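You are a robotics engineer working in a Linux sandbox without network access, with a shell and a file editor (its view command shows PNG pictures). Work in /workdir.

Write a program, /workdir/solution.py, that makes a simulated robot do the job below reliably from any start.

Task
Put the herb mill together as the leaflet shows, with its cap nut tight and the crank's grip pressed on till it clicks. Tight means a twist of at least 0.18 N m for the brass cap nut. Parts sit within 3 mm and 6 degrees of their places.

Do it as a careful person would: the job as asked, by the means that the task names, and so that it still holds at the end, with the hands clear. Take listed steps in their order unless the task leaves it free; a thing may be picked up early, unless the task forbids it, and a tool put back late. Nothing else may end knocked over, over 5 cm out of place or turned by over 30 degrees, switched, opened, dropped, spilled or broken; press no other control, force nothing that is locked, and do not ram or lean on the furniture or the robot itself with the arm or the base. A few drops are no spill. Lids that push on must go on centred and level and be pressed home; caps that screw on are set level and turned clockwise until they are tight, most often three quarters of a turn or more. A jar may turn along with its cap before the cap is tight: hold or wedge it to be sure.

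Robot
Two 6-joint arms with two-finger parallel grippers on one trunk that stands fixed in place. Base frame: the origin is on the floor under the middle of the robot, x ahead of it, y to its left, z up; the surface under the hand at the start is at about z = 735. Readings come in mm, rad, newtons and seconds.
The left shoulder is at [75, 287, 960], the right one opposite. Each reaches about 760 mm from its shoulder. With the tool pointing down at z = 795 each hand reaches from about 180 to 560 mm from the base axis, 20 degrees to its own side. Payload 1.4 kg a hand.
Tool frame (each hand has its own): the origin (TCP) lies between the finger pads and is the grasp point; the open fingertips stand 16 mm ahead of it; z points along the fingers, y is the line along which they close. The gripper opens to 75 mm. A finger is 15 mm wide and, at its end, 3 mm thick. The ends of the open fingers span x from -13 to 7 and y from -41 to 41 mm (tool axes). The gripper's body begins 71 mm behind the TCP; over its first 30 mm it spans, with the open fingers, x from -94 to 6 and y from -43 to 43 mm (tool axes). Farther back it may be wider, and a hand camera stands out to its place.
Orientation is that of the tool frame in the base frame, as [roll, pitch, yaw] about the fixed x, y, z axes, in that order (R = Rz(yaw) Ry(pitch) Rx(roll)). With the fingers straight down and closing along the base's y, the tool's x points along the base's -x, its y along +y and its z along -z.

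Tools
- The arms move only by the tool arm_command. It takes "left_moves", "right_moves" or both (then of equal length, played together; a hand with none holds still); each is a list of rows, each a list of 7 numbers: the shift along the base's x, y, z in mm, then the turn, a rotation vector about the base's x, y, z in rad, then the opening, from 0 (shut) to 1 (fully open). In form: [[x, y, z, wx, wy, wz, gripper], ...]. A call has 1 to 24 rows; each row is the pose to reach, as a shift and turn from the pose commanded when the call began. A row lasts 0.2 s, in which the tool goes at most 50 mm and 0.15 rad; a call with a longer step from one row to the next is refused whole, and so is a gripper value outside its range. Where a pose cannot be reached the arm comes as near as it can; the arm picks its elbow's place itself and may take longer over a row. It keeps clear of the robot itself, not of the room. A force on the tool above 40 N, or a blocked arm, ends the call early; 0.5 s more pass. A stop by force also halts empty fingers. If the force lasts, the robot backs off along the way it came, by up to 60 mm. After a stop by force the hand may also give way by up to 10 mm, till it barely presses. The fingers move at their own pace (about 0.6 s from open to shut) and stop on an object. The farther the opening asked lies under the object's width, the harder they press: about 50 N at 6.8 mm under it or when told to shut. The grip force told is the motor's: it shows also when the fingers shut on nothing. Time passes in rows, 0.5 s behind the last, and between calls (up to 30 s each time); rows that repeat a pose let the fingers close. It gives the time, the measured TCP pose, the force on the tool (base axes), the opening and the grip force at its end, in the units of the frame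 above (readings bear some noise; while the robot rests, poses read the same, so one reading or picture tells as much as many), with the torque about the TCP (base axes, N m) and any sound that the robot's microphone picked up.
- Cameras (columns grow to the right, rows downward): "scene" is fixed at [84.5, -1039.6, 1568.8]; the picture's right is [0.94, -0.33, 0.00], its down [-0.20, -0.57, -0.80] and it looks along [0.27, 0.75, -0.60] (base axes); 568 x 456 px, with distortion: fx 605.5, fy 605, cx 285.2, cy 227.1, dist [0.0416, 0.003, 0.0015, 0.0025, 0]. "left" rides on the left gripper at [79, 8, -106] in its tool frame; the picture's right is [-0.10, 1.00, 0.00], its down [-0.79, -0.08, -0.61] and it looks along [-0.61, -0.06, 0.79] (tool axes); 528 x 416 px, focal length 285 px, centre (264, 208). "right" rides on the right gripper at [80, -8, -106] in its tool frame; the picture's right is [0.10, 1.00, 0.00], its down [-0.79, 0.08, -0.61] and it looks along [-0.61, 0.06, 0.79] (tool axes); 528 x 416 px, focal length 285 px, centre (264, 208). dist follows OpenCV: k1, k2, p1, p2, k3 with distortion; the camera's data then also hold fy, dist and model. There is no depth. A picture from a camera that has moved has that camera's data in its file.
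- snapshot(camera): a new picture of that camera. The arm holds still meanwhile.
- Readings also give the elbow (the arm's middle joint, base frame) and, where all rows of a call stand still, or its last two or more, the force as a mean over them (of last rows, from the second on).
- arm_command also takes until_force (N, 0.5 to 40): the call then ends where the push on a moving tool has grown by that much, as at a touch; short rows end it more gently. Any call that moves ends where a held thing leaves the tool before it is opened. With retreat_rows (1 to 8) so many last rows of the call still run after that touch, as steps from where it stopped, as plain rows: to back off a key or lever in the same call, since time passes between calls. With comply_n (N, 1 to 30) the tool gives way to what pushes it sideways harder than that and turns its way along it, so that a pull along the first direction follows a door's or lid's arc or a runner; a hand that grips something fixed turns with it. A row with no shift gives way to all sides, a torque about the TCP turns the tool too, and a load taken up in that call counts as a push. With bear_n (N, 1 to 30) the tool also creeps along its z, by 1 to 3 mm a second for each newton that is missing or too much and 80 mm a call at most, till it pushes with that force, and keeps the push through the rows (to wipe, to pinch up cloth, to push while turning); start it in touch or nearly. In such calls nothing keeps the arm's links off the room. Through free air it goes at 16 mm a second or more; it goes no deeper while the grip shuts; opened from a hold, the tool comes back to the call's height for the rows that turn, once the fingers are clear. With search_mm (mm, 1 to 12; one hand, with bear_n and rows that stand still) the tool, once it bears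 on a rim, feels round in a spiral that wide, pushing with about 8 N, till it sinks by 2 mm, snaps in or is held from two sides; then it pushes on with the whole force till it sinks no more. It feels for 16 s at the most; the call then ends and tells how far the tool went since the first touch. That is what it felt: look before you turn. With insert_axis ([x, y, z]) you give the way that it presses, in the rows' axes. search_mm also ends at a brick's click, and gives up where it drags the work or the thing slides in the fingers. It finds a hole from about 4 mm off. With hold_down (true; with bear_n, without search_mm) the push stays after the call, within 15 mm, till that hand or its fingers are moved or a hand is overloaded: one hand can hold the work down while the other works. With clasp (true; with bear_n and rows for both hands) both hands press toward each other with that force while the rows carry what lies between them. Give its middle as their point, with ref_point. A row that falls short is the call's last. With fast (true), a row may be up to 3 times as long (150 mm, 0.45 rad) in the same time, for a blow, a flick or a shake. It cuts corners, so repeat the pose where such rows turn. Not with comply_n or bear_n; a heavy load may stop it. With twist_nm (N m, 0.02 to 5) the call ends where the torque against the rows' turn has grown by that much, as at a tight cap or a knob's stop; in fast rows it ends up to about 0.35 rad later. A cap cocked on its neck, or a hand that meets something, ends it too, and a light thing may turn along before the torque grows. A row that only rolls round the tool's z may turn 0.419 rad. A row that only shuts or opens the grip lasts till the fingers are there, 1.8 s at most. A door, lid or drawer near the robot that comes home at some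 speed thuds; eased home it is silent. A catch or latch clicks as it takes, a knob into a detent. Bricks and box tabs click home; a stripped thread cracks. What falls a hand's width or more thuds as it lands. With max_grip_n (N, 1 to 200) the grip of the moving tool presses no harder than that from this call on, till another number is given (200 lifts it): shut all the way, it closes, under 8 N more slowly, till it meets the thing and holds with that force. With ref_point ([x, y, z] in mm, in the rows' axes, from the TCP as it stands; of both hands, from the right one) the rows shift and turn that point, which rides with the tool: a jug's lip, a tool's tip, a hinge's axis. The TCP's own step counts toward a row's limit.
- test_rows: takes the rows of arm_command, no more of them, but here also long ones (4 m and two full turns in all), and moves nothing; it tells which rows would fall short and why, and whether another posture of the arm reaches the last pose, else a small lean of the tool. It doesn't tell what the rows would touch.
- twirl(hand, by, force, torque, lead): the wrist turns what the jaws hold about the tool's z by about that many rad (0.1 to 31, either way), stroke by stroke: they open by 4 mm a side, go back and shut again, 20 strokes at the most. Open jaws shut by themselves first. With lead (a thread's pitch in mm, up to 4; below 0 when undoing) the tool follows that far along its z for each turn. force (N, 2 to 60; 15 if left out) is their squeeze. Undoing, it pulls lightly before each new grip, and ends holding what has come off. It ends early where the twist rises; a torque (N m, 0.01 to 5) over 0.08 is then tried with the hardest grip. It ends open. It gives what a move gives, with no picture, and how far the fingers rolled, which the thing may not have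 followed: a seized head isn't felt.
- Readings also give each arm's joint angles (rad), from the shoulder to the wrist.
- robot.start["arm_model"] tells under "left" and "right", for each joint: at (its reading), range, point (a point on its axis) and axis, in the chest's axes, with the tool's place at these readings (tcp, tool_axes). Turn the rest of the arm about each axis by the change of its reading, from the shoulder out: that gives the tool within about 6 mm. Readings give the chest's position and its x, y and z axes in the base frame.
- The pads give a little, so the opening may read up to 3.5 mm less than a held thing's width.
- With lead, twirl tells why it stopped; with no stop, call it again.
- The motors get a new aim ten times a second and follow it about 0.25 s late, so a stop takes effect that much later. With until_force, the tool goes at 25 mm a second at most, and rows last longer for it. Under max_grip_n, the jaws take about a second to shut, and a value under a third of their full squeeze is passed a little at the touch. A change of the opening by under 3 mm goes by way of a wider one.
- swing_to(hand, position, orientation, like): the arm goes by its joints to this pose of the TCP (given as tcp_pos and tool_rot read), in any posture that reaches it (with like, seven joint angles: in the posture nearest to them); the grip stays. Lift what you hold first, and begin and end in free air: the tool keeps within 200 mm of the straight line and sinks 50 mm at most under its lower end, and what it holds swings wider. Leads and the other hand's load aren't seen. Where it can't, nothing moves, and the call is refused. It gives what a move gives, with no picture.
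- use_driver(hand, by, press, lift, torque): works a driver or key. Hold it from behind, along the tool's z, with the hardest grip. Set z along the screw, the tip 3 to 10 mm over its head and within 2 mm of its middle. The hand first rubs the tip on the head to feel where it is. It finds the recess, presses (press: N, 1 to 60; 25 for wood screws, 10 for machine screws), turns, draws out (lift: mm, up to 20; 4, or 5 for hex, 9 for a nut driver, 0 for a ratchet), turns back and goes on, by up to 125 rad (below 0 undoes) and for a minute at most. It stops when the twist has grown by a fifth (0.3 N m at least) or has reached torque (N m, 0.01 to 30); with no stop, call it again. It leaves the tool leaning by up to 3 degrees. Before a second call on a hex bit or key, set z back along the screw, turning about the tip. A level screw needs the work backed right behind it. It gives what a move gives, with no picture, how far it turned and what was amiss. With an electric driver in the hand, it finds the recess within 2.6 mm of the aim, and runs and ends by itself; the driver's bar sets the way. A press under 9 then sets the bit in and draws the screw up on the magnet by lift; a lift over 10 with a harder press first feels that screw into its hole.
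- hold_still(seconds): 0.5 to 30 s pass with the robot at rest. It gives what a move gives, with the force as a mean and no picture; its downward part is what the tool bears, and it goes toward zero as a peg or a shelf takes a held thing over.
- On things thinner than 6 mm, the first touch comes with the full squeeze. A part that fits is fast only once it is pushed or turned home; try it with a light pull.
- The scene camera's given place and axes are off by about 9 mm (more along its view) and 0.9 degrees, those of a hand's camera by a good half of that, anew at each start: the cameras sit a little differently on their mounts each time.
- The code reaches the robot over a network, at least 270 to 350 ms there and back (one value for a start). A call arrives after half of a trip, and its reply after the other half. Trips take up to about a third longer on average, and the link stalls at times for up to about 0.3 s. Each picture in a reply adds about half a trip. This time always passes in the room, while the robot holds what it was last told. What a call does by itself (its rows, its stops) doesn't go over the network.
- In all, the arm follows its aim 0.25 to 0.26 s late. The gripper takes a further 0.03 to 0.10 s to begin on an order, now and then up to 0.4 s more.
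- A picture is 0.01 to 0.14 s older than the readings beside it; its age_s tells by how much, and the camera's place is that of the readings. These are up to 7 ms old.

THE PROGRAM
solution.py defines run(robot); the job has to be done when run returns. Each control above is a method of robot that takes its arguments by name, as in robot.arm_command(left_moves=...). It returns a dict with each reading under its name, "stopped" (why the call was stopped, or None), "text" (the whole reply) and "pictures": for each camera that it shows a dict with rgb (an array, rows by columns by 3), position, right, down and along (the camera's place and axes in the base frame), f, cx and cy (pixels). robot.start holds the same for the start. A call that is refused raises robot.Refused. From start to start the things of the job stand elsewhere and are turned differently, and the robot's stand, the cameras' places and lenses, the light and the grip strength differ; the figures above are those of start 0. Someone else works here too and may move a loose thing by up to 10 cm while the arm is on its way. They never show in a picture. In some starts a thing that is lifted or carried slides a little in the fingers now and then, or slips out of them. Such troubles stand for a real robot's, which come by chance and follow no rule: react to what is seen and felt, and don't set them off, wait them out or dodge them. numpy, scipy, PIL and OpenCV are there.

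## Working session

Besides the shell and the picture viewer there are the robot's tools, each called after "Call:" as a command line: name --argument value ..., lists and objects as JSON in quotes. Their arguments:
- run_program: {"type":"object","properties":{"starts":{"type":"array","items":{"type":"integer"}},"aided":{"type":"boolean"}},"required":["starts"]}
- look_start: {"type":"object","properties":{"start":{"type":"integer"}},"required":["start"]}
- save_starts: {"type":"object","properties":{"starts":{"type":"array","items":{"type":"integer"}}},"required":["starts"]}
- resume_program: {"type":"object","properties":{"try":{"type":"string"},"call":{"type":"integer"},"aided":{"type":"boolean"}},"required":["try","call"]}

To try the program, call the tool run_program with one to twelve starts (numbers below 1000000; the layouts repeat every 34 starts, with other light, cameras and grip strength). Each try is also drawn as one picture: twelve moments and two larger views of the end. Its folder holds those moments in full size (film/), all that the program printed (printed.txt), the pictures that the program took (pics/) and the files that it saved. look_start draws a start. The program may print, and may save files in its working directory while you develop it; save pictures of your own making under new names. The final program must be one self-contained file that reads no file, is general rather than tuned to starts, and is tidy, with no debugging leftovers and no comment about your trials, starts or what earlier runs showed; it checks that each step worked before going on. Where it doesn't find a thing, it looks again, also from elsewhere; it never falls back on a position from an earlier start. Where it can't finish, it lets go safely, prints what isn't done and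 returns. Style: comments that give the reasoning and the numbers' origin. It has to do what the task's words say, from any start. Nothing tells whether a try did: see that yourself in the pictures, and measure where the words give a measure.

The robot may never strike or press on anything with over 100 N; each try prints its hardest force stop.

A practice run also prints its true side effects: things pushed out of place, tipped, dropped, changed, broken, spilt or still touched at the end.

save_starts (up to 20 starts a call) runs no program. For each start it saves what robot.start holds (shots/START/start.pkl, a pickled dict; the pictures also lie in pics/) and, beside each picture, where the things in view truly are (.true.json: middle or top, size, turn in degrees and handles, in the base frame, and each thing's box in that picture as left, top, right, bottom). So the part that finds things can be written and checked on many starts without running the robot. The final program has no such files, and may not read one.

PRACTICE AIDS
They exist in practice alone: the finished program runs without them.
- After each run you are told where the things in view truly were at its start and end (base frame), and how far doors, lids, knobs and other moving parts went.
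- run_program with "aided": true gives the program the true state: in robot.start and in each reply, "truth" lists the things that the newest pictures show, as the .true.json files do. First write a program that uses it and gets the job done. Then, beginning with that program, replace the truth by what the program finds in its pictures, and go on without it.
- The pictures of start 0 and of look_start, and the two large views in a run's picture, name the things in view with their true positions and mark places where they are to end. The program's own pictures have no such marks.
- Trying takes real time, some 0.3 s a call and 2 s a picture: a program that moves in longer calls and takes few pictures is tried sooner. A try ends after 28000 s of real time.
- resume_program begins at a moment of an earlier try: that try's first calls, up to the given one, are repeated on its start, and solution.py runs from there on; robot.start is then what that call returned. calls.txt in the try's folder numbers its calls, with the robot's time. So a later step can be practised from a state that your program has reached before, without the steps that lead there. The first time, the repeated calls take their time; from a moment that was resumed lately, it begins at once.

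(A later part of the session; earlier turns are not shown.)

Call:
run_program --starts '[52,62,65,66,36,38,42,47,54,40]' --aided true

```text
start 52: the program ran to its end; ended at 2720 s after 1231 calls; force stops 0; side effects: none; picture: runs/044_start52/film.png
truly, at the start (base frame, mm): mill body middle [474.0, -33.0, 786.0], turned 15.0 degrees; brass screen middle [449.0, 258.0, 751.0], turned -9.0 degrees; ring burr middle [271.0, -169.0, 759.0], turned 31.0 degrees; cone burr middle [575.0, 150.0, 745.0], turned 95.0 degrees; red hopper middle [262.0, 124.0, 769.0], turned -134.0 degrees; hopper lid middle [498.0, -289.0, 756.0], turned -108.0 degrees; white spacer middle [305.0, -70.0, 751.0], turned -49.0 degrees; crank middle [301.0, -456.0, 757.0], turned 123.0 degrees; catch box middle [317.0, -274.0, 763.0], turned -87.0 degrees; brass cap nut middle [520.0, -466.0, 754.0], turned -72.0 degrees; crank grip middle [368.0, -429.0, 762.0], turned -87.0 degrees; mill work board middle [368.0, -122.0, 745.0], turned -87.0 degrees
truly, at the end (base frame, mm): mill body middle [418.0, 149.0, 786.0], turned -150.0 degrees; ring burr middle [417.0, 149.0, 820.0], turned 33.0 degrees; red hopper middle [416.0, 149.0, 848.0], turned -75.0 degrees; hopper lid middle [416.0, 148.0, 879.0], turned -92.0 degrees; white spacer middle [415.0, 148.0, 899.0], turned -162.0 degrees; crank middle [386.0, 131.0, 919.0], turned -149.0 degrees; catch box middle [407.0, 168.0, 773.0], turned -150.0 degrees; mill work board middle [368.0, -122.0, 745.0], turned -87.0 degrees
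truly, parts that move: door lever turns from 0 (shut) to 40 (open) degrees: -0 at the start, -0 to -0 on the way, -0 at the end
The herb mill is put together.

start 62: the program ran to its end; ended at 2069 s after 912 calls; force stops 0; side effects: none; picture: runs/044_start62/film.png
truly, at the start (base frame, mm): mill body middle [454.0, 28.0, 786.0], turned -144.0 degrees; brass screen middle [243.0, 236.0, 751.0], turned 48.0 degrees; ring burr middle [368.0, 392.0, 759.0], turned 79.0 degrees; cone burr middle [592.0, 248.0, 745.0], turned 94.0 degrees; red hopper middle [421.0, 196.0, 769.0], turned -90.0 degrees; hopper lid middle [281.0, 88.0, 756.0], turned 73.0 degrees; white spacer middle [398.0, 271.0, 751.0], turned -95.0 degrees; crank middle [230.0, -292.0, 757.0], turned -21.0 degrees; catch box middle [259.0, -94.0, 763.0], turned 96.0 degrees; brass cap nut middle [447.0, -345.0, 754.0], turned 131.0 degrees; crank grip middle [523.0, -160.0, 753.0], turned -172.0 degrees; mill work board middle [361.0, 16.0, 745.0], turned -90.0 degrees
truly, at the end (base frame, mm): mill body middle [420.0, 151.0, 786.0], turned -155.0 degrees; ring burr middle [420.0, 151.0, 820.0], turned 24.0 degrees; red hopper middle [419.0, 151.0, 848.0], turned 22.0 degrees; hopper lid middle [418.0, 151.0, 879.0], turned 144.0 degrees; white spacer middle [418.0, 150.0, 899.0], turned 130.0 degrees; crank middle [387.0, 135.0, 919.0], turned -154.0 degrees; catch box middle [410.0, 170.0, 773.0], turned -155.0 degrees; brass cap nut middle [417.0, 150.0, 925.0], turned -8.0 degrees; crank grip middle [356.0, 120.0, 931.0], turned -141.0 degrees; mill work board middle [362.0, 16.0, 745.0], turned -90.0 degrees
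The herb mill is put together.

start 65: the program ran to its end; ended at 2157 s after 958 calls; force stops 0; side effects: none; picture: runs/044_start65/film.png
truly, at the start (base frame, mm): mill body middle [505.0, -98.0, 786.0], turned -90.0 degrees; brass screen middle [646.0, 53.0, 742.0], turned -177.0 degrees; ring burr middle [323.0, 170.0, 759.0], turned 117.0 degrees; cone burr middle [512.0, 276.0, 799.0], turned -152.0 degrees; red hopper middle [481.0, 66.0, 769.0], turned 127.0 degrees; hopper lid middle [475.0, -347.0, 756.0], turned 10.0 degrees; white spacer middle [661.0, 116.0, 742.0], turned 88.0 degrees; crank middle [631.0, -309.0, 753.0], turned 150.0 degrees; catch box middle [340.0, -230.0, 763.0], turned -139.0 degrees; brass cap nut middle [440.0, -455.0, 754.0], turned -157.0 degrees; crank grip middle [391.0, -98.0, 762.0], turned -148.0 degrees; mill work board middle [445.0, -98.0, 745.0], turned -90.0 degrees
truly, at the end (base frame, mm): mill body middle [397.0, 97.0, 786.0], turned -134.0 degrees; ring burr middle [397.0, 97.0, 820.0], turned 46.0 degrees; red hopper middle [397.0, 96.0, 848.0], turned 63.0 degrees; hopper lid middle [396.0, 96.0, 879.0], turned 51.0 degrees; white spacer middle [396.0, 96.0, 899.0], turned 146.0 degrees; crank middle [372.0, 72.0, 919.0], turned -135.0 degrees; catch box middle [381.0, 112.0, 773.0], turned -133.0 degrees; brass cap nut middle [395.0, 95.0, 925.0], turned 120.0 degrees; crank grip middle [347.0, 47.0, 931.0], turned 127.0 degrees; mill work board middle [446.0, -99.0, 745.0], turned -90.0 degrees
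truly, parts that move: door lever turns from 0 (shut) to 40 (open) degrees: -0 at the start, -0 to -0 on the way, -0 at the end
The herb mill is put together.

start 66: the program ran to its end; ended at 2364 s after 1139 calls; force stops 0; side effects: none; picture: runs/044_start66/film.png
truly, at the start (base frame, mm): mill body middle [574.0, -123.0, 786.0], turned -24.0 degrees; brass screen middle [378.0, -28.0, 751.0], turned -25.0 degrees; ring burr middle [447.0, 218.0, 759.0], turned 41.0 degrees; cone burr middle [348.0, 167.0, 799.0], turned -4.0 degrees; red hopper middle [539.0, 50.0, 769.0], turned 21.0 degrees; hopper lid middle [573.0, -370.0, 756.0], turned 175.0 degrees; white spacer middle [400.0, 137.0, 751.0], turned 49.0 degrees; crank middle [438.0, -257.0, 757.0], turned -95.0 degrees; catch box middle [352.0, -184.0, 763.0], turned -151.0 degrees; brass cap nut middle [389.0, -294.0, 754.0], turned -105.0 degrees; crank grip middle [573.0, -506.0, 762.0], turned -166.0 degrees; mill work board middle [445.0, -130.0, 745.0], turned -90.0 degrees
truly, at the end (base frame, mm): mill body middle [373.0, 93.0, 786.0], turned -144.0 degrees; ring burr middle [373.0, 93.0, 820.0], turned -147.0 degrees; red hopper middle [373.0, 92.0, 848.0], turned -14.0 degrees; hopper lid middle [373.0, 91.0, 879.0], turned -170.0 degrees; crank middle [345.0, 71.0, 919.0], turned -143.0 degrees; catch box middle [360.0, 109.0, 773.0], turned -144.0 degrees; brass cap nut middle [372.0, 90.0, 925.0], turned 107.0 degrees; crank grip middle [317.0, 50.0, 931.0], turned -45.0 degrees; mill work board middle [448.0, -128.0, 745.0], turned -90.0 degrees
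truly, parts that move: door lever turns from 0 (shut) to 40 (open) degrees: -0 at the start, -0 to -0 on the way, -0 at the end
The herb mill is put together.

start 36: the program ran to its end; ended at 2104 s after 951 calls; force stops 0; side effects: none; picture: runs/044_start36/film.png
truly, at the start (base frame, mm): mill body middle [604.0, -102.0, 786.0], turned 4.0 degrees; brass screen middle [396.0, 89.0, 751.0], turned 61.0 degrees; ring burr middle [556.0, 362.0, 759.0], turned -133.0 degrees; cone burr middle [475.0, 338.0, 799.0], turned 8.0 degrees; red hopper middle [622.0, 101.0, 769.0], turned 3.0 degrees; hopper lid middle [620.0, -238.0, 756.0], turned 1.0 degrees; white spacer middle [540.0, 73.0, 751.0], turned -99.0 degrees; crank middle [408.0, -74.0, 757.0], turned 64.0 degrees; catch box middle [498.0, -237.0, 763.0], turned 95.0 degrees; brass cap nut middle [394.0, -375.0, 754.0], turned 60.0 degrees; crank grip middle [525.0, -328.0, 762.0], turned 159.0 degrees; mill work board middle [498.0, -27.0, 745.0], turned -89.0 degrees
truly, at the end (base frame, mm): mill body middle [426.0, 135.0, 786.0], turned -132.0 degrees; ring burr middle [427.0, 135.0, 820.0], turned 49.0 degrees; red hopper middle [426.0, 135.0, 848.0], turned -59.0 degrees; hopper lid middle [426.0, 134.0, 879.0], turned -26.0 degrees; white spacer middle [426.0, 133.0, 899.0], turned -108.0 degrees; crank middle [403.0, 108.0, 919.0], turned -132.0 degrees; catch box middle [410.0, 149.0, 773.0], turned -132.0 degrees; brass cap nut middle [425.0, 133.0, 925.0], turned -87.0 degrees; crank grip middle [379.0, 82.0, 931.0], turned 85.0 degrees; door lever middle [89.0, 622.0, 1021.0], turned to -0.0 degrees (shut 0.0, open 40.0)
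truly, parts that move: door lever turns from 0 (shut) to 40 (open) degrees: -0 at the start, -0 to -0 on the way, -0 at the end
The herb mill is put together.

start 38: the program ran to its end; ended at 1270 s after 594 calls; force stops 0; side effects: none; picture: runs/044_start38/film.png
truly, at the start (base frame, mm): mill body middle [433.0, -20.0, 786.0], turned -92.0 degrees; brass screen middle [565.0, 12.0, 751.0], turned -102.0 degrees; ring burr middle [337.0, 145.0, 759.0], turned 169.0 degrees; cone burr middle [464.0, 336.0, 799.0], turned -45.0 degrees; red hopper middle [532.0, 175.0, 769.0], turned -54.0 degrees; hopper lid middle [629.0, -345.0, 754.0], turned -7.0 degrees; white spacer middle [647.0, 184.0, 742.0], turned -69.0 degrees; crank middle [391.0, -393.0, 757.0], turned -46.0 degrees; catch box middle [327.0, -220.0, 763.0], turned -168.0 degrees; brass cap nut middle [638.0, -96.0, 745.0], turned -126.0 degrees; crank grip middle [328.0, -83.0, 762.0], turned -168.0 degrees; mill work board middle [461.0, -34.0, 745.0], turned -90.0 degrees
truly, at the end (base frame, mm): mill body middle [399.0, 121.0, 786.0], turned -152.0 degrees; ring burr middle [400.0, 121.0, 820.0], turned -152.0 degrees; red hopper middle [401.0, 121.0, 848.0], turned -16.0 degrees; hopper lid middle [400.0, 121.0, 879.0], turned 34.0 degrees; white spacer middle [400.0, 121.0, 899.0], turned -26.0 degrees; crank middle [370.0, 104.0, 914.0], turned -152.0 degrees; catch box middle [327.0, -220.0, 763.0], turned -168.0 degrees; brass cap nut middle [401.0, 120.0, 931.0], turned -106.0 degrees; crank grip middle [328.0, -83.0, 762.0], turned -168.0 degrees
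truly, parts that move: door lever turns from 0 (shut) to 40 (open) degrees: -0 at the start, -0 to -0 on the way, -0 at the end
Not done: tightening the cap nut (no hand can hold the crank while the nut is turned); putting the crank grip in place; pressing the grip on; setting the crank straight; putting the catch box in place; pushing the catch box home

start 42: the program ran to its end; ended at 1975 s after 881 calls; force stops 0; side effects: none; picture: runs/044_start42/film.png
truly, at the start (base frame, mm): mill body middle [418.0, 44.0, 786.0], turned 105.0 degrees; brass screen middle [265.0, 115.0, 751.0], turned 169.0 degrees; ring burr middle [421.0, 357.0, 759.0], turned -67.0 degrees; cone burr middle [279.0, 29.0, 799.0], turned 77.0 degrees; red hopper middle [298.0, 314.0, 769.0], turned 122.0 degrees; hopper lid middle [361.0, -247.0, 756.0], turned 141.0 degrees; white spacer middle [307.0, 408.0, 751.0], turned 167.0 degrees; crank middle [184.0, -335.0, 757.0], turned -89.0 degrees; catch box middle [232.0, -102.0, 763.0], turned -70.0 degrees; brass cap nut middle [394.0, -360.0, 754.0], turned 101.0 degrees; crank grip middle [473.0, -251.0, 753.0], turned -14.0 degrees; mill work board middle [311.0, 16.0, 745.0], turned -90.0 degrees
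truly, at the end (base frame, mm): mill body middle [393.0, 155.0, 786.0], turned -149.0 degrees; ring burr middle [393.0, 155.0, 820.0], turned -149.0 degrees; red hopper middle [393.0, 155.0, 848.0], turned -142.0 degrees; hopper lid middle [392.0, 155.0, 879.0], turned 95.0 degrees; white spacer middle [391.0, 155.0, 899.0], turned 38.0 degrees; crank middle [362.0, 138.0, 919.0], turned -150.0 degrees; catch box middle [381.0, 173.0, 773.0], turned -149.0 degrees; brass cap nut middle [390.0, 154.0, 925.0], turned 56.0 degrees; crank grip middle [331.0, 120.0, 931.0], turned 87.0 degrees; mill work board middle [312.0, 16.0, 745.0], turned -90.0 degrees
The herb mill is put together.

start 47: the program ran to its end; ended at 2240 s after 990 calls; force stops 0; side effects: none; picture: runs/044_start47/film.png
truly, at the start (base frame, mm): mill body middle [628.0, -119.0, 784.0], turned 28.0 degrees; brass screen middle [464.0, 238.0, 751.0], turned -175.0 degrees; ring burr middle [457.0, 354.0, 759.0], turned 70.0 degrees; cone burr middle [363.0, 344.0, 799.0], turned 106.0 degrees; red hopper middle [619.0, 297.0, 768.0], turned -103.0 degrees; hopper lid middle [362.0, -43.0, 756.0], turned 25.0 degrees; white spacer middle [314.0, 79.0, 751.0], turned 141.0 degrees; crank middle [570.0, -287.0, 757.0], turned -103.0 degrees; catch box middle [378.0, -194.0, 763.0], turned -100.0 degrees; brass cap nut middle [464.0, -67.0, 754.0], turned -70.0 degrees; crank grip middle [650.0, -308.0, 753.0], turned -139.0 degrees; mill work board middle [461.0, -34.0, 745.0], turned -90.0 degrees
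truly, at the end (base frame, mm): mill body middle [396.0, 165.0, 786.0], turned -132.0 degrees; ring burr middle [396.0, 164.0, 820.0], turned 46.0 degrees; red hopper middle [396.0, 164.0, 848.0], turned -134.0 degrees; hopper lid middle [395.0, 163.0, 879.0], turned 11.0 degrees; white spacer middle [395.0, 162.0, 899.0], turned 86.0 degrees; crank middle [373.0, 137.0, 919.0], turned -132.0 degrees; catch box middle [380.0, 179.0, 773.0], turned -132.0 degrees; brass cap nut middle [394.0, 161.0, 925.0], turned -117.0 degrees; crank grip middle [349.0, 111.0, 930.0], turned -137.0 degrees
truly, parts that move: door lever turns from 0 (shut) to 40 (open) degrees: -0 at the start, -0 to -0 on the way, -0 at the end
The herb mill is put together.

start 54: the program ran to its end; ended at 2500 s after 1102 calls; force stops 0; side effects: none; picture: runs/044_start54/film.png
truly, at the start (base frame, mm): mill body middle [632.0, -22.0, 783.0], turned -67.0 degrees; brass screen middle [661.0, 143.0, 742.0], turned -85.0 degrees; ring burr middle [412.0, 162.0, 759.0], turned 85.0 degrees; cone burr middle [480.0, 204.0, 799.0], turned 59.0 degrees; red hopper middle [601.0, 337.0, 769.0], turned -30.0 degrees; hopper lid middle [695.0, -312.0, 748.0], turned -21.0 degrees; white spacer middle [351.0, 26.0, 751.0], turned 124.0 degrees; crank middle [358.0, -161.0, 757.0], turned -159.0 degrees; catch box middle [397.0, -63.0, 763.0], turned 3.0 degrees; brass cap nut middle [502.0, 23.0, 754.0], turned 105.0 degrees; crank grip middle [327.0, -298.0, 762.0], turned -165.0 degrees; mill work board middle [456.0, 6.0, 745.0], turned -90.0 degrees
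truly, at the end (base frame, mm): mill body middle [429.0, 143.0, 786.0], turned -125.0 degrees; ring burr middle [430.0, 143.0, 820.0], turned 54.0 degrees; red hopper middle [429.0, 142.0, 848.0], turned -76.0 degrees; hopper lid middle [428.0, 142.0, 879.0], turned 12.0 degrees; white spacer middle [428.0, 141.0, 899.0], turned -139.0 degrees; crank middle [408.0, 114.0, 919.0], turned -126.0 degrees; catch box middle [412.0, 156.0, 773.0], turned -125.0 degrees; brass cap nut middle [428.0, 140.0, 925.0], turned -123.0 degrees; crank grip middle [388.0, 85.0, 930.0], turned 2.0 degrees; door lever middle [39.0, 672.0, 1021.0], turned to -0.0 degrees (shut 0.0, open 40.0)
truly, parts that move: door lever turns from 0 (shut) to 40 (open) degrees: -0 at the start, -0 to -0 on the way, -0 at the end
The herb mill is put together.

start 40: the program ran to its end; ended at 1831 s after 858 calls; force stops 0; side effects: none; picture: runs/044_start40/film.png
truly, at the start (base frame, mm): mill body middle [509.0, 9.0, 784.0], turned -72.0 degrees; brass screen middle [300.0, -129.0, 751.0], turned -49.0 degrees; ring burr middle [407.0, 162.0, 759.0], turned 70.0 degrees; cone burr middle [263.0, 318.0, 799.0], turned -105.0 degrees; red hopper middle [448.0, 282.0, 769.0], turned -155.0 degrees; hopper lid middle [469.0, -147.0, 756.0], turned 79.0 degrees; crank middle [329.0, -342.0, 757.0], turned -16.0 degrees; catch box middle [232.0, 0.0, 763.0], turned -60.0 degrees; brass cap nut middle [383.0, -3.0, 754.0], turned -167.0 degrees; crank grip middle [462.0, -307.0, 762.0], turned -163.0 degrees; mill work board middle [358.0, 15.0, 745.0], turned -92.0 degrees
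truly, at the end (base frame, mm): mill body middle [408.0, 158.0, 786.0], turned -135.0 degrees; ring burr middle [408.0, 158.0, 820.0], turned 45.0 degrees; red hopper middle [408.0, 157.0, 848.0], turned -65.0 degrees; hopper lid middle [407.0, 157.0, 879.0], turned 79.0 degrees; white spacer middle [407.0, 157.0, 899.0], turned -161.0 degrees; crank middle [383.0, 133.0, 919.0], turned -135.0 degrees; catch box middle [233.0, 0.0, 763.0], turned -60.0 degrees; brass cap nut middle [406.0, 156.0, 925.0], turned -8.0 degrees; crank grip middle [358.0, 108.0, 931.0], turned -147.0 degrees; mill work board middle [359.0, 15.0, 745.0], turned -92.0 degrees; door lever middle [-61.0, 672.0, 1021.0], turned to -0.0 degrees (shut 0.0, open 40.0)
truly, parts that move: door lever turns from 0 (shut) to 40 (open) degrees: -0 at the start, -0 to -0 on the way, -0 at the end
Not done: putting the catch box in place (no hand can take the catch box where it lies); pushing the catch box home
```

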